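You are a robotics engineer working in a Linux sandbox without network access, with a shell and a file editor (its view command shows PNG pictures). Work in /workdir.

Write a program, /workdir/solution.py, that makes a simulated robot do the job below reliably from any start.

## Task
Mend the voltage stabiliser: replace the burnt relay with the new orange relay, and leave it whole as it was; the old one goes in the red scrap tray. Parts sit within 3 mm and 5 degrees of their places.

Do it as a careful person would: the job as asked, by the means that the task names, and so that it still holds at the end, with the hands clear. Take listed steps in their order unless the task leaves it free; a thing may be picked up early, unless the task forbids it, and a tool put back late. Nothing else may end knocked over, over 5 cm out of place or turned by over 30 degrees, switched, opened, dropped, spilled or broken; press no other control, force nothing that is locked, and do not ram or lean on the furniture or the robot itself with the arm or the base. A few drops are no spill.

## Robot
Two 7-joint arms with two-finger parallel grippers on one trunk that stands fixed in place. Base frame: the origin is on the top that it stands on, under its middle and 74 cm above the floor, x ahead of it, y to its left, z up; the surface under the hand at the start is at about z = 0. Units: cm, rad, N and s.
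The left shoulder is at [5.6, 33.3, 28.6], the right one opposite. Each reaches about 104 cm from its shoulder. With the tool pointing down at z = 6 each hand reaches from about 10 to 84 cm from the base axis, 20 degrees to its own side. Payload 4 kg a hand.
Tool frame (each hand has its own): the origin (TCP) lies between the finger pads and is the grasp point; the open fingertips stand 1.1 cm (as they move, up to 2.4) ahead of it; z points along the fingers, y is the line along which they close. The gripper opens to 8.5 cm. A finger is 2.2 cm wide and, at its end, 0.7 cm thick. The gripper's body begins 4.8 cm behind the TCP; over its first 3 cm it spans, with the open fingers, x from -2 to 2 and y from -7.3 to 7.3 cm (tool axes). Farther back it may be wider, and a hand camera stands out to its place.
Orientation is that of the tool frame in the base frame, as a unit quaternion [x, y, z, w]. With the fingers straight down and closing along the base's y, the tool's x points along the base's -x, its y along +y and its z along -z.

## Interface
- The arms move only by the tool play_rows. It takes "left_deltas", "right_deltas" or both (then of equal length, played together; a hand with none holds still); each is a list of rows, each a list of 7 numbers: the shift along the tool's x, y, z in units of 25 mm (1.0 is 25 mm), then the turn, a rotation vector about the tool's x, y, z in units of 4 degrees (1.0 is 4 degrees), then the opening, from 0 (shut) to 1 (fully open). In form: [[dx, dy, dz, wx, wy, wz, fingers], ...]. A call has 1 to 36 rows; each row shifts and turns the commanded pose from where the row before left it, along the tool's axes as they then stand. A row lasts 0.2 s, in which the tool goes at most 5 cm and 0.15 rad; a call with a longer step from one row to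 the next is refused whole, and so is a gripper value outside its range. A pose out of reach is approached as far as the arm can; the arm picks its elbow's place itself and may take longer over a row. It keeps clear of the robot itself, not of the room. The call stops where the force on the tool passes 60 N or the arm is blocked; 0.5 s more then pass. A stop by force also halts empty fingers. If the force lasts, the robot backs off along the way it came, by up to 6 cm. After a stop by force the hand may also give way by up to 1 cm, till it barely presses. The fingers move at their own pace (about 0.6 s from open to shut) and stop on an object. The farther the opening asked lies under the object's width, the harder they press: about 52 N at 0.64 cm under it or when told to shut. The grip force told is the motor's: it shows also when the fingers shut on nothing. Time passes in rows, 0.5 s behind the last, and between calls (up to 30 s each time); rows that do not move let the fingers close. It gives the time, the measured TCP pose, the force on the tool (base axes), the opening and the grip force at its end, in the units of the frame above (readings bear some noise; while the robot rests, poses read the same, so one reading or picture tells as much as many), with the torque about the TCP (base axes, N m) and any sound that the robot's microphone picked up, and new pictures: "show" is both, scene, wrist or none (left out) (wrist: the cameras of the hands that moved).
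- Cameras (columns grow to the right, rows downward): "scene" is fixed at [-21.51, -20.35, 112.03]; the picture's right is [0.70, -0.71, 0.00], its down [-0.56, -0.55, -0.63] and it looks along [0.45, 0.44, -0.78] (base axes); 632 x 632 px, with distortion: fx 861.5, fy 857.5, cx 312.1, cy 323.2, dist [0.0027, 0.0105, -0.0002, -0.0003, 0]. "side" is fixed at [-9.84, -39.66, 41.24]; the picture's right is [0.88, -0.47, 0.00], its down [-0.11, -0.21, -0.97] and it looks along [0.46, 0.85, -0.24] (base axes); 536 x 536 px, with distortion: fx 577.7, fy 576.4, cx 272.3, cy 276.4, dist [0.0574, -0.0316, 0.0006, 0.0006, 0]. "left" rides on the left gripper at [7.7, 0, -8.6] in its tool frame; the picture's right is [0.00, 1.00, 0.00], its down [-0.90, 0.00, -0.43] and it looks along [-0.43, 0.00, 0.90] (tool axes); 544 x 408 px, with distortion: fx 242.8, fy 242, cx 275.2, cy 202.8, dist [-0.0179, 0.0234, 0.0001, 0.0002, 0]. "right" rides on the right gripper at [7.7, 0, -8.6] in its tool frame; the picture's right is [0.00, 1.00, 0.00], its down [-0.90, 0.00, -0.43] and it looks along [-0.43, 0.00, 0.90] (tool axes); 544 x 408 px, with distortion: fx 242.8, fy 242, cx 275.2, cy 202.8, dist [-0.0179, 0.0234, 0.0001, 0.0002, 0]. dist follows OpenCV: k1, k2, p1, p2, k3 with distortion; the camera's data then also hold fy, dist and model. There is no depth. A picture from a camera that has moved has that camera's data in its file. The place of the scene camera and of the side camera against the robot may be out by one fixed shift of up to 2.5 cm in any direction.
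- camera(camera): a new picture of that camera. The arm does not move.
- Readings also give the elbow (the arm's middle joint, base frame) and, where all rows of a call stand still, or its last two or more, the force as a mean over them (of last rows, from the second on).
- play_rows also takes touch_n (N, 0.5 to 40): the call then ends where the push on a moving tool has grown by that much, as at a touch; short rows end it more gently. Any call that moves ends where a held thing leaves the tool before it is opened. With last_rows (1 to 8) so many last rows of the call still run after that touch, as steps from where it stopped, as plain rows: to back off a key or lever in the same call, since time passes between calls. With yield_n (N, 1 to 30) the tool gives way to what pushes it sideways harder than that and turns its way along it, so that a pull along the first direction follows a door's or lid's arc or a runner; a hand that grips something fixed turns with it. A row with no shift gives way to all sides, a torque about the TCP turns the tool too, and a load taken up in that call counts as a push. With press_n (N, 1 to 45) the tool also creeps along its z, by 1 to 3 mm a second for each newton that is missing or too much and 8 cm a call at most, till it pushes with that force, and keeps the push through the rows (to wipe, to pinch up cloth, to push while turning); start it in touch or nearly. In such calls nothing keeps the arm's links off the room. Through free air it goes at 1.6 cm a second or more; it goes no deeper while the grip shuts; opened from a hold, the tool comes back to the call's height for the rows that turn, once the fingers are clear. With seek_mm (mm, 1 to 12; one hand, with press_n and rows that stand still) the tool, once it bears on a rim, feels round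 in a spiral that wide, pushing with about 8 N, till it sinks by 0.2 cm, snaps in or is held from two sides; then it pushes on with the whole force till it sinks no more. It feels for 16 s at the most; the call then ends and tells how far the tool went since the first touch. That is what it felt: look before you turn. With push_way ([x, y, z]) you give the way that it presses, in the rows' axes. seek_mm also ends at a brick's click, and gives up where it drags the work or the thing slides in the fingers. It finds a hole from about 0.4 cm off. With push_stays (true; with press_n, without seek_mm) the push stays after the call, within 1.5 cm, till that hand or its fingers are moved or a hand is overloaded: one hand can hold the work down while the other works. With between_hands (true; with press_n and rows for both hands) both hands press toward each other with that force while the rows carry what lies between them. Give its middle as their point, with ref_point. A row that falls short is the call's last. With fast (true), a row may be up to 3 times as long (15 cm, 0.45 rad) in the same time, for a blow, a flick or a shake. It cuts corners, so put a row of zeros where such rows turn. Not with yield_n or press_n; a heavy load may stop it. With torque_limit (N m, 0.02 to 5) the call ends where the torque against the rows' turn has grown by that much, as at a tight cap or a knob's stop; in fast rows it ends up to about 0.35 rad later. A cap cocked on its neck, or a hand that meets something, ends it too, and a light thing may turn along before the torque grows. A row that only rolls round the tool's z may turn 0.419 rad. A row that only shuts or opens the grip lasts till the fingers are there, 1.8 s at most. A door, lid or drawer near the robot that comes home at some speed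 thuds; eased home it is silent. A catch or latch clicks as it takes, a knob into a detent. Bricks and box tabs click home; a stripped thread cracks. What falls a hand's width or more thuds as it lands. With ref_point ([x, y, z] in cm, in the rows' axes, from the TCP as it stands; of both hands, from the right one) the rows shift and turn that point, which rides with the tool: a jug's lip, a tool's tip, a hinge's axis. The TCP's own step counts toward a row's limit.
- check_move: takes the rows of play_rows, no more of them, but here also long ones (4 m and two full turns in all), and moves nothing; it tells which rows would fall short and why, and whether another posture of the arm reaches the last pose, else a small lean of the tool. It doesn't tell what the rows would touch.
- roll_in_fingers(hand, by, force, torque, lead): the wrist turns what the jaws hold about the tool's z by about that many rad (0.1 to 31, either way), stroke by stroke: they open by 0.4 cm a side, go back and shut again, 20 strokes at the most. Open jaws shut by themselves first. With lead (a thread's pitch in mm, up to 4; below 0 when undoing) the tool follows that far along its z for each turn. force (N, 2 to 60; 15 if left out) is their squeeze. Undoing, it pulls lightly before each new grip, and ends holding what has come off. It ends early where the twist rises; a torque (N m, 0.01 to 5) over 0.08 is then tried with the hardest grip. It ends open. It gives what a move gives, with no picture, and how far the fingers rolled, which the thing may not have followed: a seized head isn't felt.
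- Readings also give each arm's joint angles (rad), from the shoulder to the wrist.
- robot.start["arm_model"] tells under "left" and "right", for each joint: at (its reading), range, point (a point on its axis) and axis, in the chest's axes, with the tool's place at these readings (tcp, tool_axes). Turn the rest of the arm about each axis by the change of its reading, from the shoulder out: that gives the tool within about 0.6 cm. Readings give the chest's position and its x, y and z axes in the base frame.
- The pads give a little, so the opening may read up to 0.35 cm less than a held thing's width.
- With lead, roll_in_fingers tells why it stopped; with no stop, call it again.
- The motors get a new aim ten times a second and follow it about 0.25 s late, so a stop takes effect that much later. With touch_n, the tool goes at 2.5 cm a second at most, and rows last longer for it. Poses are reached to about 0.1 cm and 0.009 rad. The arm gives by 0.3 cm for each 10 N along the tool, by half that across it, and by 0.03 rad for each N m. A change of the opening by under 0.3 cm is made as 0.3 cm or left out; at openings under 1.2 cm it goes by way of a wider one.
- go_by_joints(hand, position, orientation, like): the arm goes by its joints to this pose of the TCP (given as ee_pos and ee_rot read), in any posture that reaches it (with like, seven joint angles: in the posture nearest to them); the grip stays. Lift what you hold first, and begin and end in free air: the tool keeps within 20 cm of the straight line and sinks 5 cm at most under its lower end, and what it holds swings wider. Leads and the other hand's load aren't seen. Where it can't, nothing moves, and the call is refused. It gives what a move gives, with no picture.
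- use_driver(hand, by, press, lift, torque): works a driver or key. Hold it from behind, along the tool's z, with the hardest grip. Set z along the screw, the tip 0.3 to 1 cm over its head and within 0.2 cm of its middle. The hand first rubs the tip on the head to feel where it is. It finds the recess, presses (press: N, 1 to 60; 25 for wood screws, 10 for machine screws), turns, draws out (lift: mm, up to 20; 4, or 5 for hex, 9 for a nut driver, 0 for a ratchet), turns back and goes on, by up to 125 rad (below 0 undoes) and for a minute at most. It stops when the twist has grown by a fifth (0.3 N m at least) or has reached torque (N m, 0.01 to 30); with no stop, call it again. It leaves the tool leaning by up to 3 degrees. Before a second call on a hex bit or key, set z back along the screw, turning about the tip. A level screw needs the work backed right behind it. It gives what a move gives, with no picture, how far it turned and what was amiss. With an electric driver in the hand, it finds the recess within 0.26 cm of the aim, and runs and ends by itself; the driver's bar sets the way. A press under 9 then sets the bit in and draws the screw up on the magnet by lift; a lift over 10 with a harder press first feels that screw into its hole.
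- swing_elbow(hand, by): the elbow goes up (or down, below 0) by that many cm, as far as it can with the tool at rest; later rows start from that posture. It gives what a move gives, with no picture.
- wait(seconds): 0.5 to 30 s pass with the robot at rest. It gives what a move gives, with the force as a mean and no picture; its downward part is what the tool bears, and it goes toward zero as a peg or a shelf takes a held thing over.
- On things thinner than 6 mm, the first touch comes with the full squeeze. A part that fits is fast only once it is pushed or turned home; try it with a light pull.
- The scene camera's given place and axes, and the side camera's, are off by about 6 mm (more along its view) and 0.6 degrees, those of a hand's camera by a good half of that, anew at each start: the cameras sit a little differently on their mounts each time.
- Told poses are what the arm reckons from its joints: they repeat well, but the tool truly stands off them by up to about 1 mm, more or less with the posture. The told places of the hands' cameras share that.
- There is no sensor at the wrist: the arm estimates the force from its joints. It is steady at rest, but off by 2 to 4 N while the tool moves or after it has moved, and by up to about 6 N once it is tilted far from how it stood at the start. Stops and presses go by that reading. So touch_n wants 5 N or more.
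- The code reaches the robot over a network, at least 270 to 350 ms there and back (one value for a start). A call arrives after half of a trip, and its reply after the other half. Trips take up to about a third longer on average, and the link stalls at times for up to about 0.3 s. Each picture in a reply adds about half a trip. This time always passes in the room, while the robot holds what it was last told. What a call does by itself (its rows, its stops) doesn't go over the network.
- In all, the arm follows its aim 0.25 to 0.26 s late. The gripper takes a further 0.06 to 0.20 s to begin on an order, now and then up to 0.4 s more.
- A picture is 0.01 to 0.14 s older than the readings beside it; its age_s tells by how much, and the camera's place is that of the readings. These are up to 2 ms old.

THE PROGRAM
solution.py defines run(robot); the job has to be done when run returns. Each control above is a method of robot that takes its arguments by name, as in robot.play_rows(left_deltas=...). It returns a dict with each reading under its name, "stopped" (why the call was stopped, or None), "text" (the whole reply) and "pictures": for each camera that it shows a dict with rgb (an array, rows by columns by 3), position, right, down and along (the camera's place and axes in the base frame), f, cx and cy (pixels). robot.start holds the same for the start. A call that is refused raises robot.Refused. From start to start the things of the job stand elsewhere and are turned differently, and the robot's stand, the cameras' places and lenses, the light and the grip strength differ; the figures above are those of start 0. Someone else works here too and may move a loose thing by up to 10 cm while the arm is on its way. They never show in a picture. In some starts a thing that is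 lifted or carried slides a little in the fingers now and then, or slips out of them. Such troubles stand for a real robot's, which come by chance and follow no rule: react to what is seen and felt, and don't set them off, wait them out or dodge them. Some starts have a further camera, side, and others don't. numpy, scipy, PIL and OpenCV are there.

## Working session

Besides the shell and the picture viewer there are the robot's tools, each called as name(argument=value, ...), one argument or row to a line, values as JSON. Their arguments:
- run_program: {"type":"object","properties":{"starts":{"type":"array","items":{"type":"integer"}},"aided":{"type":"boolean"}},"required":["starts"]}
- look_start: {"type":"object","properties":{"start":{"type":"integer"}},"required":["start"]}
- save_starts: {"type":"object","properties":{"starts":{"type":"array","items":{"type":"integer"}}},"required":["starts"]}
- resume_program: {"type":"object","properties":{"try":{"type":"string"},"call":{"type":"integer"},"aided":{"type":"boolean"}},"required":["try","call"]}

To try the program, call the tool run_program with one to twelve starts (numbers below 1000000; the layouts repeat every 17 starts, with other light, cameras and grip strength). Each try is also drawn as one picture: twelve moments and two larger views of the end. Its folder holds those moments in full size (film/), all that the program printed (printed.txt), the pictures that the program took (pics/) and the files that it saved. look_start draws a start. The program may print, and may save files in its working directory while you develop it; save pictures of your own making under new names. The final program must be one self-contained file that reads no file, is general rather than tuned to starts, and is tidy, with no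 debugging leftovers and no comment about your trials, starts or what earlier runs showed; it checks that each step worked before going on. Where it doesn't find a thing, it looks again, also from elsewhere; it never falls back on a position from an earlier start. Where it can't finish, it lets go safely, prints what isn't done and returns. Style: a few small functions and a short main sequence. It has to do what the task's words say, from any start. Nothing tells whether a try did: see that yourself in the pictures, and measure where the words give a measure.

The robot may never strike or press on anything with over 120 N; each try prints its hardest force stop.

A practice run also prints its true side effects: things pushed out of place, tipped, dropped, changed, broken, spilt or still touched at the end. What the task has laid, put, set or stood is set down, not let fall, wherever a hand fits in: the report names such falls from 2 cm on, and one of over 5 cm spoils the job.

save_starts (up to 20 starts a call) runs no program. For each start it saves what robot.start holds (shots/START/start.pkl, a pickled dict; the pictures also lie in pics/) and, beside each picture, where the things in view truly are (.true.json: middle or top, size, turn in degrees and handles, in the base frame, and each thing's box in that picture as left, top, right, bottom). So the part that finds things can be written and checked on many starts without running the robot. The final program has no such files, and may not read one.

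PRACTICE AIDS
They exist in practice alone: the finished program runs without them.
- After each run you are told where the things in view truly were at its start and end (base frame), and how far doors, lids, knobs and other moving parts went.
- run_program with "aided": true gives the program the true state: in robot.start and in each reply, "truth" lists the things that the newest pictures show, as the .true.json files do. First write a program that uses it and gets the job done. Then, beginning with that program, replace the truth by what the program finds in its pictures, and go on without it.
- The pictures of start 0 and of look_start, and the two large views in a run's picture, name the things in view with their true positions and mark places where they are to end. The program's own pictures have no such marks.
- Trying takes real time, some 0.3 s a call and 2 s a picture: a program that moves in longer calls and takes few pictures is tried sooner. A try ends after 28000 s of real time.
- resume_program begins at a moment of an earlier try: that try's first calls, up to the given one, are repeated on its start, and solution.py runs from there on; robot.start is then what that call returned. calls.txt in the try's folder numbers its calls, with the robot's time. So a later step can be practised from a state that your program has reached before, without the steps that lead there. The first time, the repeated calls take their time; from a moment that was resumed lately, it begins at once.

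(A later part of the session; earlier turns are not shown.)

```bash
cd /workdir; sed -n 1,420p solution.py
```

```text
"""Replace the burnt relay of the voltage stabiliser.

Lengths are in cm and angles in rad; a pose is a 4 x 4 matrix in the base frame.
"""
from contextlib import suppress
from dataclasses import dataclass, replace
from functools import partial
from itertools import cycle, product

import cv2
import numpy as np
from numpy.linalg import inv, norm
from scipy import ndimage
from scipy.optimize import least_squares
from scipy.spatial.transform import Rotation


class Trouble(Exception):
    """A step did not work out."""


class Lost(Trouble):
    """A thing has to be found again; near is the pose about which to look first, if there is one."""

    def __init__(self, thing, near, why):
        super().__init__(f"the {thing.name} {why}")
        self.thing, self.near = thing, near


# ---------------------------------------------------------------- geometry

def shift(x=0.0, y=0.0, z=0.0):
    pose = np.eye(4)
    pose[:3, 3] = x, y, z
    return pose


def turn(x=0.0, y=0.0, z=0.0):
    pose = np.eye(4)
    pose[:3, :3] = cv2.Rodrigues(np.array([x, y, z], float))[0]
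    return pose


def flat(x, y, yaw, z=0.0):
    return shift(x, y, z) @ turn(z=yaw)


def apply(pose, points):
    return np.asarray(points) @ pose[:3, :3].T + pose[:3, 3]


def unit(vectors):
    return vectors / (norm(vectors, axis=-1, keepdims=True) + 1e-9)


def heading(vector):
    return np.arctan2(vector[1], vector[0])


def wrap(angle):
    return (angle + np.pi) % (2 * np.pi) - np.pi


def apart(poses, pose):
    """Distance and angle from one pose, or each of many, to another."""
    cosine = (np.sum(poses[..., :3, :3] * pose[:3, :3], axis=(-2, -1)) - 1) / 2
    return norm(poses[..., :3, 3] - pose[:3, 3], axis=-1), np.arccos(np.clip(cosine, -1, 1))


def spun(poses, degrees):
    """The poses turned about the vertical, in steps of so many degrees."""
    return np.array([turn(z=yaw) @ pose for pose in poses for yaw in np.radians(np.arange(0, 360, degrees))])


def spun_in_place(pose, degrees):
    return shift(*pose[:3, 3]) @ spun([shift(*-pose[:3, 3]) @ pose], degrees)


def placed(poses, places):
    """Each of the poses shifted to each of the places."""
    moved = np.tile(poses, (len(places), 1, 1))
    moved[:, :3, 3] += np.repeat(places, len(poses), axis=0)
    return moved


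def around(point, radius, step):
    """A level grid of places about a point."""
    line = np.arange(-radius, radius + step / 2, step)
    return np.array([(x, y, 0) for x, y in product(line, line)]) + point


def tool_pose(point, yaw, lean):
    """Fingers down and the camera towards yaw; a positive lean swings the fingertips that way."""
    return shift(*point) @ turn(z=yaw) @ turn(x=np.pi) @ turn(y=lean)


def yaw_and_lean(tool):
    return heading(tool[:3, 1]) + np.pi / 2, np.arctan2(tool[2, 0], -tool[2, 2])


def fingertip_lead(opening):
    """How far the fingertips, which swing on links, stand ahead of the TCP."""
    return np.sqrt(5.7 ** 2 - (opening / 2 - 0.5) ** 2) - 3.28


def beyond(value, limit):
    return np.maximum(value - limit, 0.0) ** 2


# ---------------------------------------------------------------- the things

# Weights on red, green, blue and their spread that are higher on a thing than around it.
ORANGE, GOLD, RED = (1.0, -0.8, -0.6, 0), (0.3, 0.4, -0.9, 0), (0.5, -1.5, 0.5, 0)
GREEN, PALE, WHITE = (-1.0, 0.6, -0.2, 0), (-0.3, 0.5, 0.6, 0), (-1.0, 0.8, 0.6, 0)
DARK, BLACK = (0, -0.5, -0.6, 0), (-0.25, -0.2, -0.2, 0)
GREY, SMOKY = (-0.15, -0.15, -0.15, -0.7), (-0.4, -0.4, -0.4, -0.6)
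TOP, BOTTOM, SIDES = [(0, 0, 1)], [(0, 0, -1)], [(1, 0, 0), (-1, 0, 0), (0, 1, 0), (0, -1, 0)]
SAMPLE = [("point", "d", 3), ("along", "d", 3), ("front", "d", 3), ("side", "d", 3), ("colour", "d", 4)]


def box(centre, size, colour, spacing, faces=TOP + BOTTOM + SIDES):
    """Samples along the edges that can outline the coloured faces of a box.

    A sample holds its point, the way along the edge, the normal of a coloured face, that of the face
    beside it if that is coloured too, and the colour.
    """
    samples = []
    for front, out in product(faces, TOP + BOTTOM + SIDES):
        along = np.cross(front, out)
        length, count = np.abs(along) @ size, round(np.abs(along) @ np.divide(size, spacing))
        for i in range(count):
            point = centre + np.add(front, out) * size / 2 + along * length * ((i + 0.5) / count - 0.5)
            samples.append((point, along, front, out if out in faces else (0, 0, 0), colour))
    return np.array(samples, SAMPLE)


def rests(*ways):
    """Poses from heights and degrees of tilt about x and y."""
    return [shift(z=height) @ turn(*np.radians(tilt)) for height, *tilt in ways]


@dataclass(eq=False)
class Thing:
    name: str
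    rough: np.ndarray  # the outline that it is sought by
    fine: np.ndarray  # the outline that it is fitted by
    found: float  # the least likeness at which a search has found it
    there: float  # the least likeness at which it is still where it was
    close: float  # the same, with the fingers right at it
    grid: int  # cm between the places of a search
    degrees: int  # between the turns of a search
    rests: list  # its poses at rest on the table, upright first and the rare ones from the fourth on
    blocks: list  # boxes (centre, size) that enclose it, the widest one first
    strength: float = -1.0  # the least strength of its colour
    holds: tuple = ()  # blocks to grip it by: (pose, size, how far the fingers may slant to their z, cost)
    balls: tuple = ()  # balls (x, y, z, radius) that enclose it


# The stabiliser's frame lies on the table: x along the row of relays, y towards their stripes.
CASE, BOARD = ((0, 0, 3.5), (19.85, 12.35, 7.0)), ((0, 0, 7.4), (15.4, 5.4, 0.8))
SOCKETS = np.array([(x, 0, 9.5) for x in (-5, 0, 5)])
COVER_SEAT = shift(z=13.5)
BODY, SHELL = ((0, 0, 0), (2.8, 2.4, 3.4)), ((0, 0, 0.2), (2.8, 2.4, 2.95))
PINS = [box((x, 0.5, -2.25), (0.5, 0.1, 0.7), GOLD, 0.25, SIDES[2:]) for x in (-0.7, 0.7)]
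# The cover's long edges are easily mistaken for those of other things, so its short ones get as many samples.
HOOD_MIDDLE = shift(z=-3.8)
HANDLE_AND_HOOD = np.hstack([box((0, 0, 0), (6.7, 1.35, 2.0), SMOKY, (1.7, 0.35, 0.5)),
                             box(HOOD_MIDDLE[:3, 3], (16.1, 6.0, 5.4), SMOKY, (2.0, 0.75, 0.7))])
WALLS, TRAY_FLOOR = ((0, 0, 1.5), (9.8, 11.8, 2.8)), 0.4

STABILISER = Thing(
    "stabiliser",
    rough=np.hstack([box(*CASE, PALE, 2.0, TOP), box(*BOARD, GREEN, 2.0, TOP + SIDES),
                     *(box(socket + SHELL[0], SHELL[1], ORANGE, 0.8, TOP + SIDES) for socket in SOCKETS)]),
    fine=np.hstack([box(*CASE, PALE, 0.6, TOP), box(*BOARD, GREEN, 0.6, TOP + SIDES),
                    *(box((0.8 * vent, -4.8, 7), (0.3, 1.4, 0), DARK, 0.58, TOP) for vent in range(-10, 11))]),
    found=0.6, there=0.6, close=0.3, grid=2, degrees=10, rests=[shift()],
    blocks=[CASE, (SOCKETS[1], (12.8, 2.4, 3.4))])
TRAY = Thing(
    "scrap tray", rough=box(*WALLS, RED, 2.0), fine=box(*WALLS, RED, 0.8),
    strength=-0.2, found=0.55, there=0.62, close=0.3, grid=2, degrees=15, rests=[shift()],
    blocks=[((0, 0, 0.2), (9.8, 11.8, 0.4)), *(((x, 0, 1.5), (0.2, 11.8, 3)) for x in (-4.8, 4.8)),
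            *(((0, y, 1.5), (9.8, 0.2, 3)) for y in (-5.8, 5.8))])
NEW = Thing(
    "new relay", rough=box(*SHELL, ORANGE, 1.0, TOP + SIDES),
    fine=np.hstack([box(*SHELL, ORANGE, 0.4, TOP + SIDES), box((0, 0.8, 1.7), (2.5, 0.55, 0), WHITE, 0.4, TOP),
                    box((0, 0, -1.5), (2.8, 2.4, 0.4), BLACK, 0.4, BOTTOM + SIDES), *PINS]),
    strength=0.3, found=0.43, there=0.33, close=0.25, grid=1, degrees=45,
    rests=rests((2.6, 0, 0), (1.2, 90, 0), (1.2, -90, 0), (1.4, 0, 90), (1.4, 0, -90), (1.7, 180, 0)),
    blocks=[((0, 0, -0.45), (2.8, 2.4, 4.3))], balls=((0, 0, -0.4, 2.3),),
    holds=((shift(), BODY[1], np.pi, 0), (shift(z=-0.45) @ turn(y=np.pi / 2), (4.3, 2.4, 2.8), np.pi, 50)))
BURNT = replace(
    NEW, name="burnt relay", rough=box(*BODY, GREY, 1.0), fine=np.hstack([box(*BODY, GREY, 0.25), *PINS]),
    strength=-0.55, found=0.5, there=0.45, close=0.05)
COVER = Thing(
    "cover", rough=HANDLE_AND_HOOD[::2], fine=HANDLE_AND_HOOD,
    found=0.46, there=0.37, close=0.15, grid=1, degrees=12,
    rests=rests((6.5, 0, 0), (3.1, 90, 0), (1.25, 138.5, 0), (8.1, 0, 90), (8.1, 0, -90)),
    blocks=[((0, 0, -2.75), (16.2, 6.2, 7.5))],
    holds=((shift(), (7.0, 1.4, 2.0), 1.32, 0),  # the handle, then the end walls, long walls and corners
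           *((shift(x, 0, -5.9) @ turn(np.pi), (0.2, 9, 9), 0.65, 10) for x in (-8, 8)),
           *((shift(0, y, -6.1) @ turn(np.pi), (9, 0.2, 9), 0.8, 10) for y in (-3, 3)),
           *((flat(7.2 * x, 2.6 * y, heading((x, y)), -3.75) @ turn(y=np.pi / 2), (5.5, 9, 9), 0.8, 10)
             for x, y in product((-1, 1), repeat=2))),
    balls=tuple((x, 0, -3.5, 4.0) for x in (-5.5, 0, 5.5)))


def hidden_by_case(case, eyes, points):
    """Whether the lines of sight to points lower than the stabiliser's top pass through that top."""
    eyes, points, (length, width, height) = apply(inv(case), eyes), apply(inv(case), points), CASE[1]
    share = (eyes[..., 2:] - height) / (eyes[..., 2:] - points[..., 2:])
    crossing = np.abs(eyes + share * (points - eyes))[..., :2]
    return (points[..., 2] < height - 0.5) & (crossing < (length / 2 + 0.4, width / 2 + 0.4)).all(axis=-1)


# ---------------------------------------------------------------- seeing

# How far a fit tends to shift and turn a thing, by the base's axes, and the camera on its mount.
ON_ITS_LEVEL, ANYHOW = (2, 2, 0, 0, 0, 0.3), (2, 2, 1, 0.2, 0.2, 0.3)
WITH_MOUNT = (*ON_ITS_LEVEL, 0.35, 0.35, 0.35, 0.007, 0.007, 0.007)
DOUBT = 0.12  # the likeness taken off a fit that does not rest squarely on the table


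class View:
    """A picture from a hand's camera, blank where the fingers are. Known holds the poses of things."""

    def __init__(self, arm, picture, known):
        self.arm, self.known, self.told = arm, known, np.eye(4)
        self.told[:3] = np.transpose([picture[key] for key in ("right", "down", "along", "position")])
        self.lens = np.array([[picture["f"], 0, picture["cx"]],
                              [0, picture.get("fy", picture["f"]), picture["cy"]], [0, 0, 1]])
        rgb = cv2.undistort(np.float32(picture["rgb"]), self.lens, np.float64(picture.get("dist", [0] * 5)))
        self.rgb = cv2.GaussianBlur(rgb, (0, 0), 0.7)
        gap, tip = arm.read("opening") / 2 - 0.25, fingertip_lead(arm.read("opening")) + 0.4
        half = np.array([(-1.0, gap * 0.7, -4.0), (-1.2, gap, -2.0), (-1.2, gap, tip), (1.5, gap, tip),
                         (1.5, gap + 1.7, tip), (1.8, gap + 2.3, -2.2), (1.8, 12.0, -4.0), (-4.0, 12.0, -6.0)])
        hand = self.pixels(apply(self.seen(arm.pose()), np.vstack([half, half[::-1] * (1, -1, 1)])))
        hidden = cv2.fillPoly(np.uint8(cv2.erode(rgb.max(axis=2), np.ones((7, 7))) == 0), [np.int32(hand)], 1)
        self.colours = np.dstack([self.rgb, np.ptp(self.rgb, axis=2)])
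        self.colours[hidden > 0] = np.nan

    def seen(self, pose, mount_error=None):
        """A pose, or many, in the camera's frame."""
        error = self.arm.mount_error if mount_error is None else mount_error
        return inv(self.told @ shift(*error[:3]) @ turn(*error[3:])) @ pose

    def pixels(self, points):
        return points[..., :2] / np.maximum(points[..., 2:], 0.1) * self.lens.diagonal()[:2] + self.lens[:2, 2]

    def sample(self, image, points):
        """The values of an image of this view at rows of points in the camera's frame."""
        pixels, values = np.float32(self.pixels(points)), np.zeros(points.shape[:2] + image.shape[2:], "f")
        for rows in (slice(i, i + 30000) for i in range(0, len(pixels), 30000)):
            values[rows] = cv2.remap(image, pixels[rows], None, cv2.INTER_LINEAR, borderValue=(np.nan,) * 4)
        return values

    def strength(self, points, colour):
        """How strongly a colour shows at points in the base frame."""
        colours = self.sample(self.colours, apply(self.seen(np.eye(4)), points[:, None]))[:, 0]
        return colours @ colour / (colours[:, :3].mean(axis=1) + 25)

    def table(self):
        """An image that is 1 on plain wood or mat, -1 at edges within those colours, and 0 elsewhere."""
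        rgb = cv2.GaussianBlur(self.rgb, (0, 0), 1.0) + 5
        white = rgb[rgb.min(axis=2) >= np.percentile(rgb.min(axis=2), 92)].mean(axis=0)
        tone = np.log(rgb / white)
        red, green, blue = np.moveaxis(tone, -1, 0)
        wood = (np.abs(green - blue - 0.38) < 0.23) & (np.abs(red - green - 0.24) < 0.16)
        mat = (np.abs(green - red - 0.25) < 0.17) & (green - blue < 0.2)
        seen = (green > -1.5) & np.isfinite(self.colours[..., 0])
        patches = ndimage.label(ndimage.binary_opening((wood | mat) & seen, np.ones((3, 3))))[0]
        large = (patches > 0) & (np.bincount(patches.ravel())[patches] > 0.025 * patches.size)
        edge = norm(cv2.morphologyEx(tone, cv2.MORPH_GRADIENT, np.ones((5, 5))), axis=2) > 0.35
        return np.float32(large * np.where(edge, -1, 1))

    def profiles(self, shape, poses, offsets):
        """Colour strength across the outlines of a shape, from inside out, at each of the poses.

        Also gives the pose and the sample of the shape that each profile belongs to.
        """
        seen = self.seen(poses)
        eyes = -np.einsum("nij,ni->nj", seen[:, :3, :3], seen[:, :3, 3])
        along, front, side = (eyes @ shape[way].T - (shape["point"] * shape[way]).sum(axis=1)
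                              for way in ("along", "front", "side"))
        pose, sample = np.nonzero((front > 0) & (side <= 0) & (np.abs(along) < 0.9 * norm(eyes, axis=1)[:, None]))
        points = np.einsum("nij,nj->ni", seen[pose, :3, :3], shape["point"][sample]) + seen[pose, :3, 3]
        across = unit(np.cross(points, np.einsum("nij,nj->ni", seen[pose, :3, :3], shape["along"][sample])))
        colours = self.sample(self.colours, points[:, None] + offsets[:, None] * across[:, None])
        if STABILISER in self.known:
            colours[hidden_by_case(self.seen(self.known[STABILISER]), (0, 0, 0), points)] = np.nan
        strength = np.einsum("nkc,nc->nk", colours, shape["colour"][sample])
        return strength / (colours[..., :3].mean(axis=(1, 2)) + 25)[:, None], pose, sample, points, across

    def edges(self, shape, pose, reach):
        """For outline points: the normals of the planes through the camera and the edges near them."""
        offsets = np.linspace(-reach, reach, 25)
        strength, _, sample, points, across = self.profiles(shape, pose[None], offsets)
        drop = np.nan_to_num(strength[:, :-4] - strength[:, 4:])
        peak = drop.argmax(axis=1)[:, None]
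        top = drop.max(axis=1, keepdims=True)
        share = np.maximum(drop - 0.6 * top, 0) * (np.abs(np.arange(21) - peak) <= 4) + 1e-9
        offset = share @ offsets[2:-2] / share.sum(axis=1)
        normals = unit(across - points * (offset / norm(points, axis=1) ** 2)[:, None])
        weight = np.clip(top / 0.08 - 0.25, 0, 1) * (peak % 20 > 0)
        return shape["point"][sample], normals * weight


def likeness(views, shape, poses, reach, hidden=0.0, count=2):
    """For each pose, the share of the shape's outline that shows as it should in the best few views.

    Hidden tells how much a stretch of the outline counts that cannot be seen.
    """
    scores = []
    for view in views:
        strength, pose = view.profiles(shape, poses, reach * np.array([-1, -0.5, 0.5, 1]))[:2]
        votes = np.nan_to_num(np.tanh((strength - strength[:, ::-1])[:, :2] / 0.1).mean(axis=1), nan=hidden)
        scores.append(np.bincount(pose, votes, len(poses)) / (np.bincount(pose, None, len(poses)) + 1e-9))
    return np.sort(scores, axis=0)[-count:].mean(axis=0)


def shows(views, shape, pose, reach, least):
    """Whether what can be seen of a shape's outline has at least that likeness."""
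    return likeness(views, shape, pose[None], reach, least - 0.03)[0] >= least


def refine(views, shape, pose, play, reaches):
    """Fit a pose to the edges. What has no play is held fixed."""
    arm, mount_error = views[0].arm, views[0].arm.mount_error
    play = np.pad(play, (0, 12 - len(play)))
    change = np.zeros(np.count_nonzero(play))

    def unpack(change):
        values = np.diag(play)[:, play > 0] @ change
        moved = shift(*pose[:3, 3] + values[:3]) @ turn(*values[3:6]) @ shift(*-pose[:3, 3]) @ pose
        return moved, mount_error + values[6:]

    def misfit(change):
        moved, error = unpack(change)
        gaps = [(unit(apply(view.seen(moved, error), points)) * normals).sum(axis=1) * view.lens[0, 0]
                for view, (points, normals) in zip(views, found)]
        return np.concatenate([*gaps, *[change / 3] * 9])

    for reach in reaches:
        found = [view.edges(shape, unpack(change)[0], reach) for view in views]
        change = least_squares(misfit, change, loss="cauchy", f_scale=0.7, xtol=1e-3, ftol=1e-4).x
        arm.mount_error = unpack(change)[1]
    return unpack(change)[0]


def match(views, thing, pose, play=ON_ITS_LEVEL):
    """Fit a thing from a pose near its own. Gives the likeness and the pose."""
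    pose = refine(views, thing.rough, pose, play, (0.4 + 0.4 * thing.grid, 0.6))
    pose = refine(views, thing.fine, pose, play, (0.4, 0.4))
    return likeness(views, thing.fine, pose[None], 0.2)[0], pose


def peaks(poses, scores, count, gap):
    """The best few poses that are unlike each other, the best one first."""
    chosen = []
    while len(chosen) < count and len(poses):
        chosen.append(poses[scores.argmax()])
        distance, angle = apart(poses, chosen[-1])
        keep = ((distance >= gap) | (angle >= 0.4)) & (scores > 0)
        poses, scores = poses[keep], scores[keep]
    return np.array(chosen)


def in_batches(score, poses):
    return np.concatenate([[], *(score(poses[i:i + 2000]) for i in range(0, len(poses), 2000))])


def find(views, thing, poses, tries, play=ON_ITS_LEVEL):
    """Try a thing at each of the poses, and match it from the best few."""
    reach = 0.4 + 0.4 * thing.grid
    scores = in_batches(lambda batch: likeness(views, thing.rough, batch, reach), poses)
    return [match(views, thing, pose, play) for pose in peaks(poses, scores, tries, 2 * reach)]


def best(fits):
    return max(fits, key=lambda fit: fit[0], default=(0.0, None))


def coloured(views, thing, rest, places):
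    """Those places at which some view has the main colour of a thing that rests there."""
    colour, middle = thing.rough["colour"][0], thing.blocks[0][0]
    return places[np.any([view.strength(places + apply(rest, middle), colour) > thing.strength
                          for view in views], axis=0)]


# ---------------------------------------------------------------- free space

CELLS = np.stack(np.meshgrid(np.arange(-20.0, 80), np.arange(-80.0, 81), 0.0, indexing="ij"), axis=-1)[:, :, 0]
LEVELS = np.arange(28.0)
STEEPEST, TALLEST = 8.0, 0.1  # limits to an unknown thing's height, per cm from its edge and per cell of its area


class Room:
    """For each 1 cm cell: how high things may stand there, and whether it is bare table."""

    def __init__(self, heights, bare, blocks):
        patches = ndimage.label(heights > 0)[0]
        slopes, areas = ndimage.distance_transform_edt(heights > 0), np.bincount(patches.ravel())[patches]
        self.heights, self.bare = np.min([heights, STEEPEST * slopes, TALLEST * areas], axis=0) - 1, bare.copy()
        self.tops = np.zeros(bare.shape)  # of the known things alone
        for pose, size in blocks:
            inside, top = footprint(pose, size, 0.5), round(pose[2, 3] + np.abs(pose[2, :3]) @ size / 2)
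            self.heights[inside], self.bare[inside] = np.maximum(self.heights[inside], top), False
            self.tops = np.maximum(self.tops, top * inside)
        free = (np.arange(50) > self.heights[..., None]) | (self.heights[..., None] < 1)
        self.distances = ndimage.distance_transform_edt(free)

    def crowding(self, poses, balls):
        """A cost for each pose at which the balls come near something that stands on the table."""
        index = np.moveaxis(ball_places(poses, balls) - CELLS[0, 0], -1, 0)
        gaps = ndimage.map_coordinates(self.distances, index, order=1, mode="nearest") - balls[:, 3]
        return (2 * beyond(2.3, gaps) + 20 * beyond(0.8, gaps)).sum(axis=1)

    def fall(self, poses, points):
        """How far the points at each pose are from resting on the table or a known thing."""
        x, y, z = np.moveaxis(ball_places(poses, points) - CELLS[0, 0], -1, 0)
```

```bash
cd /workdir; sed -n 420,820p solution.py
```

```text
        x, y, z = np.moveaxis(ball_places(poses, points) - CELLS[0, 0], -1, 0)
        least, most = ((z - ndimage.map_coordinates(tops, (x, y), order=0)).min(axis=1)
                       for tops in (self.tops, ndimage.minimum_filter(self.tops, 3)))
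        return np.clip(0, least, most)

    def spots(self, part, rest):
        """Poses on the bare table ahead for a part in that resting pose, with a cost for tight ones."""
        space = ndimage.distance_transform_edt(self.bare & (CELLS[..., 0] > 4))
        poses = placed(spun([rest], 15), CELLS[::2, ::2][space[::2, ::2] > 3])
        balls = np.array(part.balls)
        index = np.moveaxis(ball_places(poses, balls) - CELLS[0, 0], -1, 0)[:2]
        spare = (ndimage.map_coordinates(space, index, order=1) - balls[:, 3]).min(axis=1)
        return poses[spare > -0.7], (0.3 * beyond(3.0, spare) + 20 * beyond(0.7, spare))[spare > -0.7]


def ball_places(poses, balls):
    return np.einsum("nij,kj->nki", poses[:, :3, :3], balls[:, :3]) + poses[:, None, :3, 3]


def footprint(pose, size, margin):
    """The cells under a box about pose that rests on one of its faces."""
    local = apply(inv(pose), CELLS + (0, 0, pose[2, 3]))
    return (np.abs(local) <= np.divide(size, 2) + margin).all(axis=-1)


def map_table(views):
    """Heights and bare cells of the table: space is free along each line of sight that ends on it."""
    voxels = CELLS.reshape(-1, 1, 3) + LEVELS[:, None] * (0, 0, 1)
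    votes = np.nan_to_num([view.sample(view.table(), apply(view.seen(np.eye(4)), voxels)) for view in views])
    heights = np.where((np.abs(votes) > 0.5).any(axis=0), LEVELS, LEVELS[-1]).min(axis=1).reshape(CELLS.shape[:2])
    patches = ndimage.label(heights == 0)[0]
    table = patches == np.bincount(patches[patches > 0], minlength=2).argmax()
    return heights, table & (votes[..., 0].sum(axis=0) > 0.5).reshape(table.shape)


# ---------------------------------------------------------------- seeking the clear cover

RANDOM = np.random.default_rng(0)
HULL = COVER.rough["point"][::2]  # the points that it can rest on


def tumbled(room, places):
    """Poses in which the cover may have come to lie at the places: all usual ones, and some odd ones."""
    places = np.unique(places[:, :2] // 2 * 2, axis=0) @ np.eye(2, 3)
    rolls, pitches = np.radians(range(0, 181, 45)), np.radians([0, 25, -25, 90])
    tilts = [turn(y=pitch) @ turn(roll) for roll, pitch in product(rolls, pitches)]
    usual = spun([shift(*-(rest @ HOOD_MIDDLE)[:2, 3]) @ rest for rest in COVER.rests[:3]], COVER.degrees)
    odd = spun(shift(z=6) @ tilts @ inv(HOOD_MIDDLE), COVER.degrees)
    poses = np.concatenate([placed([*usual, *RANDOM.choice(odd, 60)], [place]) for place in places])
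    poses[:, 2, 3] -= in_batches(lambda batch: room.fall(batch, HULL), poses)
    return poses


def climb(score, poses, step):
    """Nudge each pose of the cover at random, by less and less, wherever that raises its score."""
    for size in np.linspace(step, step / 3, 10):
        nudges = RANDOM.normal(size=(13, 6)) * np.linspace(0, size, 13)[:, None] / (1, 1, 1, 4, 8, 8)
        options = poses[:, None] @ HOOD_MIDDLE @ [shift(*n[:3]) @ turn(*n[3:]) for n in nudges] @ inv(HOOD_MIDDLE)
        scores = score(options.reshape(-1, 4, 4)).reshape(len(poses), -1)
        poses = options[np.arange(len(poses)), scores.argmax(axis=1)]
    return poses


def sift(views, count, room, poses):
    """Fit the cover, which shows only faintly, to so many of the views at once and from many poses."""
    def merit(shape, reach, batch):
        afloat = np.maximum(np.abs(room.fall(batch, HULL)) - 0.5, 0)
        return likeness(views, shape, batch, reach, count=count) - 0.05 * afloat

    for tries, reach, shape in ((150, 1.1, COVER.rough), (30, 0.6, COVER.fine), (10, 0.3, COVER.fine)):
        score = partial(merit, shape, reach)
        poses = climb(score, peaks(poses, in_batches(score, poses), tries, 2 * reach), reach)
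    return list(zip(score(poses), poses))


def fit_cover(views, room, guess):
    """Fit the cover from all rolls about its long axis, preferring a pose at rest on the table."""
    changes = [shift(along) @ turn(np.radians(roll)) for along in (-2.5, 0, 2.5) for roll in range(0, 360, 24)]
    score, pose = best(sift(views, 5, room, guess @ HOOD_MIDDLE @ changes @ inv(HOOD_MIDDLE)))
    pose = pose @ turn(z=np.pi * (pose[2, 1] < 0))  # rolled the same way as its rests are
    level = spun(COVER.rests, 1)
    level = placed(level[apart(level, pose)[1].argsort()[:11]], around((*pose[:2, 3], 0), 1.2, 0.2))
    return best([(score - DOUBT, pose), *zip(likeness(views, COVER.fine, level, 0.3, count=5), level)])


# ---------------------------------------------------------------- the arms

FULL_OPENING = 8.5
HOVER = 6.0
CAMERA = (7.7, 0.0, -8.6)
UNFIT = 250.0  # the cost from which on a tool pose is not used
# Balls (x, y, z, radius) in the tool frame around the knuckles, the cameras, the hand and the wrist.
HAND = np.array([(0, 3.2, -2, 1.5), (0, -3.2, -2, 1.5), (0, 4.6, -6, 2.2), (0, -4.6, -6, 2.2),
                 (8, 0, -9.3, 2.6), (6, 3, -15, 2.5), (6, -3, -15, 2.5), (-4, 0, -11, 2.4),
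                 (0, 0, -10, 4.4), (0, 0, -16, 4.6), (0, 0, -23, 5), (0, 0, -31, 7)])
FINGERTIPS = np.array([(0, 2.6, 1.2, 1.2), (0, -2.6, 1.2, 1.2)])
FOREARM = np.array([(0, 0, -10, 5), (0, 0, -18, 5), (0, 0, -26, 5)])
# Ways to swing round the arm's foot: the share of its lean that the hand keeps, the widest radius, a cost.
SWINGS = [(1, np.inf, 0), (0, np.inf, 2), (0, 26, 5), (0, 20, 8)]


class Arm:
    """One arm: its last readings, what it holds, and its moves."""

    def __init__(self, robot, side):
        model = robot.start["arm_model"][side]
        joints = np.array([*model["point"], model["tcp"]]) + robot.start["chest position"]
        self.robot, self.side, self.reply = robot, side, robot.start
        self.shoulder = np.array([*joints[0, :2], joints[1, 2]])
        self.links = norm(np.diff(joints[1::2], axis=0), axis=1)
        self.roll_sign = np.sign(model["axis"][0][2])
        self.outward = np.sign(self.shoulder[1])
        self.opening = FULL_OPENING
        self.part, self.in_hand, self.width = None, None, 0.0
        self.mount_error = np.zeros(6)
        self.sounds, self.mishaps = [], []

    def read(self, name):
        return self.reply[f"{self.side}_{name}"]

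    def pose(self):
        return shift(*self.read("ee_pos")) @ turn(*Rotation.from_quat(self.read("ee_rot")).as_rotvec())

    def look(self, known):
        return View(self, self.robot.camera(camera=self.side)["pictures"][self.side], known)

    def rows(self, path, step, swing):
        rows = []
        for a, b in zip([self.pose(), *path], path):
            move = inv(a) @ b
            spin = Rotation.from_matrix(move[:3, :3]).as_rotvec()
            count = int(max(norm(move[:3, 3]) / step, norm(spin) / swing)) + 1
            for i in range(count):
                ahead = move[:3, 3] @ turn(*spin * i / count)[:3, :3]
                rows.append([*ahead / count / 2.5, *np.degrees(spin) / count / 4,
                             self.opening / FULL_OPENING])
        return np.array(rows).tolist()

    def follow(self, path, step=3.5, **options):
        """Move through the poses of path. Returns why the arm stopped early, or None."""
        rows = self.rows(path, step, 0.13)
        for i in range(0, len(rows), 36):
            self.reply = self.robot.play_rows(**{f"{self.side}_deltas": rows[i:i + 36]}, **options)
            self.sounds.append(self.reply.get("heard") or "")
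            if self.part and (self.read("opening") < self.width - 0.8 or "left the tool" in self.reply["text"]):
                part, self.part = self.part, None
                raise Lost(part, self.pose() @ self.in_hand, "has left the fingers")
            if self.reply["stopped"]:
                break
        return self.reply["stopped"]

    def can_follow(self, path):
        try:
            reply = self.robot.check_move(**{f"{self.side}_deltas": self.rows(path, 100, 3)})
        except self.robot.Refused:
            return False
        return f"{self.side} hand would fall short" not in reply

    def rise(self, height, step=2.5, **options):
        return self.follow([shift(z=height) @ self.pose()], step, **options)

    def fingers(self, opening):
        self.opening = min(opening, FULL_OPENING)
        self.follow([self.pose()])

    def press(self, force, **options):
        self.follow([self.pose()] * 8, press_n=force, push_way=(-self.pose()[2, :3]).tolist(), **options)

    def ease_off(self):
        for _ in range(6):
            if self.read("ft_force")[2] > 10:
                self.rise(0.022 * self.read("ft_force")[2], 0.3)

    def back_off(self):
        self.rise(np.clip(30 - self.pose()[2, 3], 0, HOVER), 1.5)

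    def let_go(self):
        part, self.part = self.part, None
        self.fingers(self.read("opening") + 1.2)
        if part is COVER:
            self.follow([self.pose() @ shift(z=-3.5)], 1.0)
        self.back_off()
        self.fingers(FULL_OPENING)

    def last_heard(self, sound, other):
        """Whether a sound was heard, and the other one not since."""
        sounds = " ".join(self.sounds)
        return sounds.rfind(sound) > sounds.rfind(other)

    def mishaps_near(self, pose):
        return sum(apart(mishap, pose)[0] < HOVER + 2 for mishap in self.mishaps)

    def forearms(self, tools):
        """The forearm's poses with the elbow up: at the wrist, y along the elbow's axis, z away from it."""
        upper, fore, hand = self.links
        poses = tools @ shift(z=-hand)
        span = poses[:, :3, 3] - self.shoulder
        length, along, hinge = norm(span, axis=1), unit(span), unit(np.cross([0, 0, 1], span))
        cosine = np.clip((length ** 2 + fore ** 2 - upper ** 2) / (2 * length * fore), -1, 1)[:, None]
        ahead = cosine * along + np.sqrt(1 - cosine ** 2) * np.cross(hinge, along)
        poses[:, :3, :3] = np.stack([np.cross(hinge, ahead), hinge, ahead], axis=2)
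        return poses

    def strain(self, room, tools):
        """A cost for tool poses that bring the joints near their ends, or the forearm near things."""
        forearms = self.forearms(tools)
        span = forearms[:, :3, 3] - self.shoulder
        length, radius = norm(span, axis=1), norm(span[:, :2], axis=1)
        x, y, z = np.einsum("nij,ni->jn", tools[:, :3, :3], forearms[:, :3, 2])
        forward_bend = np.sum(forearms[:, :3, 0] * tools[:, :3, 2], axis=1)
        return (10 * beyond(26.0, length) + beyond(length, 67.0) + beyond(16.0, radius)
                + 300 * beyond(np.arccos(np.clip(z, -1, 1)), 1.8) + 100 * beyond(0.25, forward_bend)
                + 30 * beyond(np.abs(np.arctan2(y, x)), 2.6) + 30 * beyond(np.abs(heading(span.T)), 1.9)
                + room.crowding(forearms, FOREARM))

    def cost(self, room, tools):
        """A cost for tool poses: strain, and nearness to things, to the table and to earlier mishaps."""
        heights = ball_places(tools, HAND)[..., 2] - HAND[:, 3]
        costs = 10 * beyond(1.5, heights).sum(axis=1) + 0.1 * beyond(17.0, heights[:, -1])
        costs += UNFIT * (np.abs(tools[:, 2, 1]) > 0.75)  # one finger above the other
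        if (costs >= UNFIT).all():
            return costs
        for mishap in self.mishaps:
            distance, angle = apart(tools, mishap)
            same_pinch = (distance < 3.5) & (np.abs(tools[:, :3, 1] @ mishap[:3, 1]) > 0.9)
            costs += 15 * (distance < HOVER + 1) * (angle < 0.4) + 20 * same_pinch
        costs += room.crowding(tools, HAND) + 0.2 * room.crowding(tools, FINGERTIPS)
        return costs + self.strain(room, tools)

    def polar(self, tool):
        """A tool pose as radius, bearing and height about the arm's foot, twist and lean."""
        out = tool[:2, 3] - self.shoulder[:2]
        yaw, lean = yaw_and_lean(tool)
        return np.array([norm(out), heading(out), tool[2, 3], wrap(yaw - heading(out)), lean])

    def from_polar(self, radius, bearing, height, twist, lean):
        point = apply(flat(*self.shoulder[:2], bearing), [radius, 0, height])
        return tool_pose(point, bearing + twist, lean)

    def route(self, room, start, goal, part, in_hand):
        """The lowest clear way: up, round the arm's foot, if need be straightened or drawn in, and down."""
        a, b = self.polar(start), self.polar(goal)
        if np.allclose(start, self.pose()):
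            joints = self.read("joint angles")
            twist = self.roll_sign * (joints[4] + joints[6])
            a[3] = twist + wrap(a[3] - twist)
        balls, arcs = np.vstack([HAND, load(part, in_hand)]), []
        for height, (leaning, widest, effort) in product(range(8, 45, 2), SWINGS):
            a[2], b[2] = max(a[2], height), max(b[2], height)
            between = np.linspace(a, b, 25) * (1, 1, 1, 1, leaning)
            between[:, 0] = np.minimum(between[:, 0], widest)
            points = [*np.linspace(a, between[0], 3, False), *between, *np.linspace(between[-1], b, 4)[1:]]
            arc = np.array([self.from_polar(*point) for point in points])
            effort += 0.2 * self.strain(room, arc).max() + 0.1 * height
            arcs.append((room.crowding(arc, balls).sum() + effort, arc))
        return [*min(arcs, key=lambda entry: entry[0])[1][::3], goal]

    def route_to(self, room, goal):
        return self.route(room, self.pose(), goal, self.part, self.in_hand)

    def raise_elbow(self):
        """Bring the elbow back up if it has drifted to a side."""
        span = apply(self.pose(), (0, 0, -self.links[2])) - self.shoulder
        if abs((self.read("elbow") - self.shoulder) @ unit(np.cross([0, 0, 1], span))) > 10:
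            self.reply = self.robot.swing_elbow(hand=self.side, by=20)

    def unwind(self, room):
        """If the upper arm or the wrist has rolled over, turn it back, high up and with both nearly straight."""
        joints, bearing = self.read("joint angles"), -0.6 * self.outward
        if abs(joints[2]) > 1.6 or joints[5] < 0:
            self.travel(room, self.from_polar(54, bearing, 42, 0, 0.9))
            with suppress(self.robot.Refused):
                self.reply = self.robot.go_by_joints(
                    hand=self.side, position=self.read("ee_pos"), orientation=self.read("ee_rot"),
                    like=[float(self.roll_sign * bearing), 0, 0, 1.9, 0, 0.35, 0])

    def travel(self, room, goal):
        stopped = self.follow(self.route_to(room, goal))
        if stopped or apart(self.pose(), goal)[0] > 1.0:
            raise Trouble(f"the {self.side} hand did not get to its place ({stopped})")
        self.raise_elbow()

    def travel_to_best(self, room, tools, penalties, above=0.0):
        """Travel to, or above, the cheapest of the tool poses that is in reach, and give its index."""
        for index in cheapest(tools, penalties + self.cost(room, tools) + way_cost(self.pose(), tools)):
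            goal = shift(z=above) @ tools[index]
            if self.can_follow([*self.route_to(room, goal), tools[index]]):
                self.travel(room, goal)
                return index
        raise Trouble(f"the {self.side} hand finds no way to its place")


def load(part, in_hand):
    """Balls in the tool frame around the fingertips and what they hold."""
    return np.vstack([FINGERTIPS, *((*apply(in_hand, ball[:3]), ball[3]) for ball in (part.balls if part else ()))])


def way_cost(start, tools):
    distance, angle = apart(tools, start)
    return 0.04 * distance + 0.3 * angle


def cheapest(tools, costs):
    """Indices of tool poses to try in turn; those like one that was tried move back in the queue."""
    for _ in range(30):
        if not np.less(costs, UNFIT).any():
            return
        index = np.argmin(costs)
        yield index
        distance, angle = apart(tools, tools[index])
        costs = costs + 4.0 * (distance < 10) * (angle < 1.0)
        costs[index] = UNFIT


def grips(part, at):
    """The ways to pinch a part between two side faces of a hold: (cost, tool pose in its frame, width)."""
    leans = np.radians(np.arange(-60, 61, 5))
    for (hold, size, slant, cost), axis, side, lean in product(part.holds, (0, 1), (1, -1), leans):
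        block = at @ hold
        across, width = side * block[:3, axis], size[axis]
        if abs(across[2]) > 0.75 or width > FULL_OPENING:
            continue
        middle = shift(*block[:3, 3]) @ turn(z=heading(across)) @ turn(y=-np.arcsin(across[2]))
        tips = inv(block) @ middle @ tool_pose((0, 0, 0), np.pi / 2, lean) @ shift(z=1.2)
        for up in (block[2, :3], np.array(TOP[0])):  # the tips stay above its underside and above its foot
            spare = up @ tips[:3, 3] - 1.1 * abs(up @ tips[:3, 0]) + np.abs(up) @ size / 2
            tips = shift(*up * max(0.3 - spare, 0)) @ tips
        if -tips[2, 2] >= np.cos(slant):
            yield cost + 8 * lean ** 2 + width, hold @ tips @ shift(z=-fingertip_lead(width)), width


def approach(part, tool):
    """The pose from which the fingers go to a grip: above it or, to clear the cover's walls, behind it."""
    return shift(z=1) @ tool @ shift(z=-HOVER) if part is COVER else shift(z=HOVER) @ tool


def onward_cost(arm, room, part, poses, goals, penalties):
    """For poses of a part that differ in place and heading, the cost of taking it on to the best goal."""
    costs = np.full(len(poses), UNFIT)
    for cost, grip, _ in grips(part, poses[0]) if len(poses) else ():
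        cost += np.min(penalties + arm.cost(room, goals @ grip), initial=UNFIT)
        if cost < UNFIT:
            costs = np.minimum(costs, 8 + cost + arm.cost(room, poses @ grip))
    return costs


def choose_grip(arm, room, part, at, goals, penalties):
    """The grip, and its width, with which the arm best takes the part to one of the goals."""
    choices, costs = [], []
    for cost, grip, width in grips(part, at):
        cost += arm.cost(room, np.array([at @ grip, approach(part, at @ grip)])).max()
        if cost < UNFIT and len(goals):
            totals = cost + penalties + arm.cost(room, goals @ grip) + way_cost(at @ grip, goals @ grip)
            choices.append((grip, width, goals[totals.argmin()]))
            costs.append(totals.min())
    for index in cheapest(np.array([choice[0] for choice in choices]), costs):
        grip, width, goal = choices[index]
        onward = arm.route(room, *shift(z=HOVER) @ [at, goal] @ grip, part, inv(grip))
        if arm.can_follow([*arm.route_to(room, approach(part, at @ grip)), at @ grip, *onward, goal @ grip]):
            return grip, width
    arm.mishaps.append(at)
    raise Lost(part, at, "cannot be moved from where it seems to be")


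# ---------------------------------------------------------------- knowing where things are

# Radius, outward bearing and lean of the hand for looking over the table.
LOOKOUTS = [(28, 0.8, 0.2), (28, 0.15, 0.2), (46, -0.2, 0.05), (28, -0.7, 0.2), (28, -1.4, 0.2)]


class Bench:
    """What is known of the work place, and the arm that works there."""

    def __init__(self, robot):
        self.arm, self.idle_arm = Arm(robot, "right"), Arm(robot, "left")
        self.heights = LEVELS[-1] * (CELLS[..., 0] > -4)  # ahead of the robot, what is unseen counts as tall
        self.bare = np.zeros(CELLS.shape[:2], bool)
        self.overview, self.surveys = [], 0
        self.loose = {}  # the poses of the things that rest by themselves
        self.searches = {}  # for each lost thing, where to look next
        self.seats = {COVER: COVER_SEAT, NEW: shift(*SOCKETS.mean(axis=0))}  # in the stabiliser's frame
        self.seated = {COVER, BURNT}

    def seat(self, part):
        return self.where(STABILISER) @ self.seats[part]

    def where(self, thing):
        if thing in self.seated:
            return self.seat(thing)
        if thing not in self.loose:
            self.locate(thing)
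        return self.loose[thing]

    def in_tray(self, pose):
        return TRAY in self.loose and all(np.abs(inv(self.loose[TRAY]) @ pose)[:2, 3] < np.divide(WALLS[1][:2], 2))

    def note(self, thing, pose):
        """From now on the thing's own shape stands for it in the map."""
        self.loose[thing] = pose
        centre, size = thing.blocks[0]
        self.heights[footprint(pose @ shift(*centre), size, 2.0)] = 0
```

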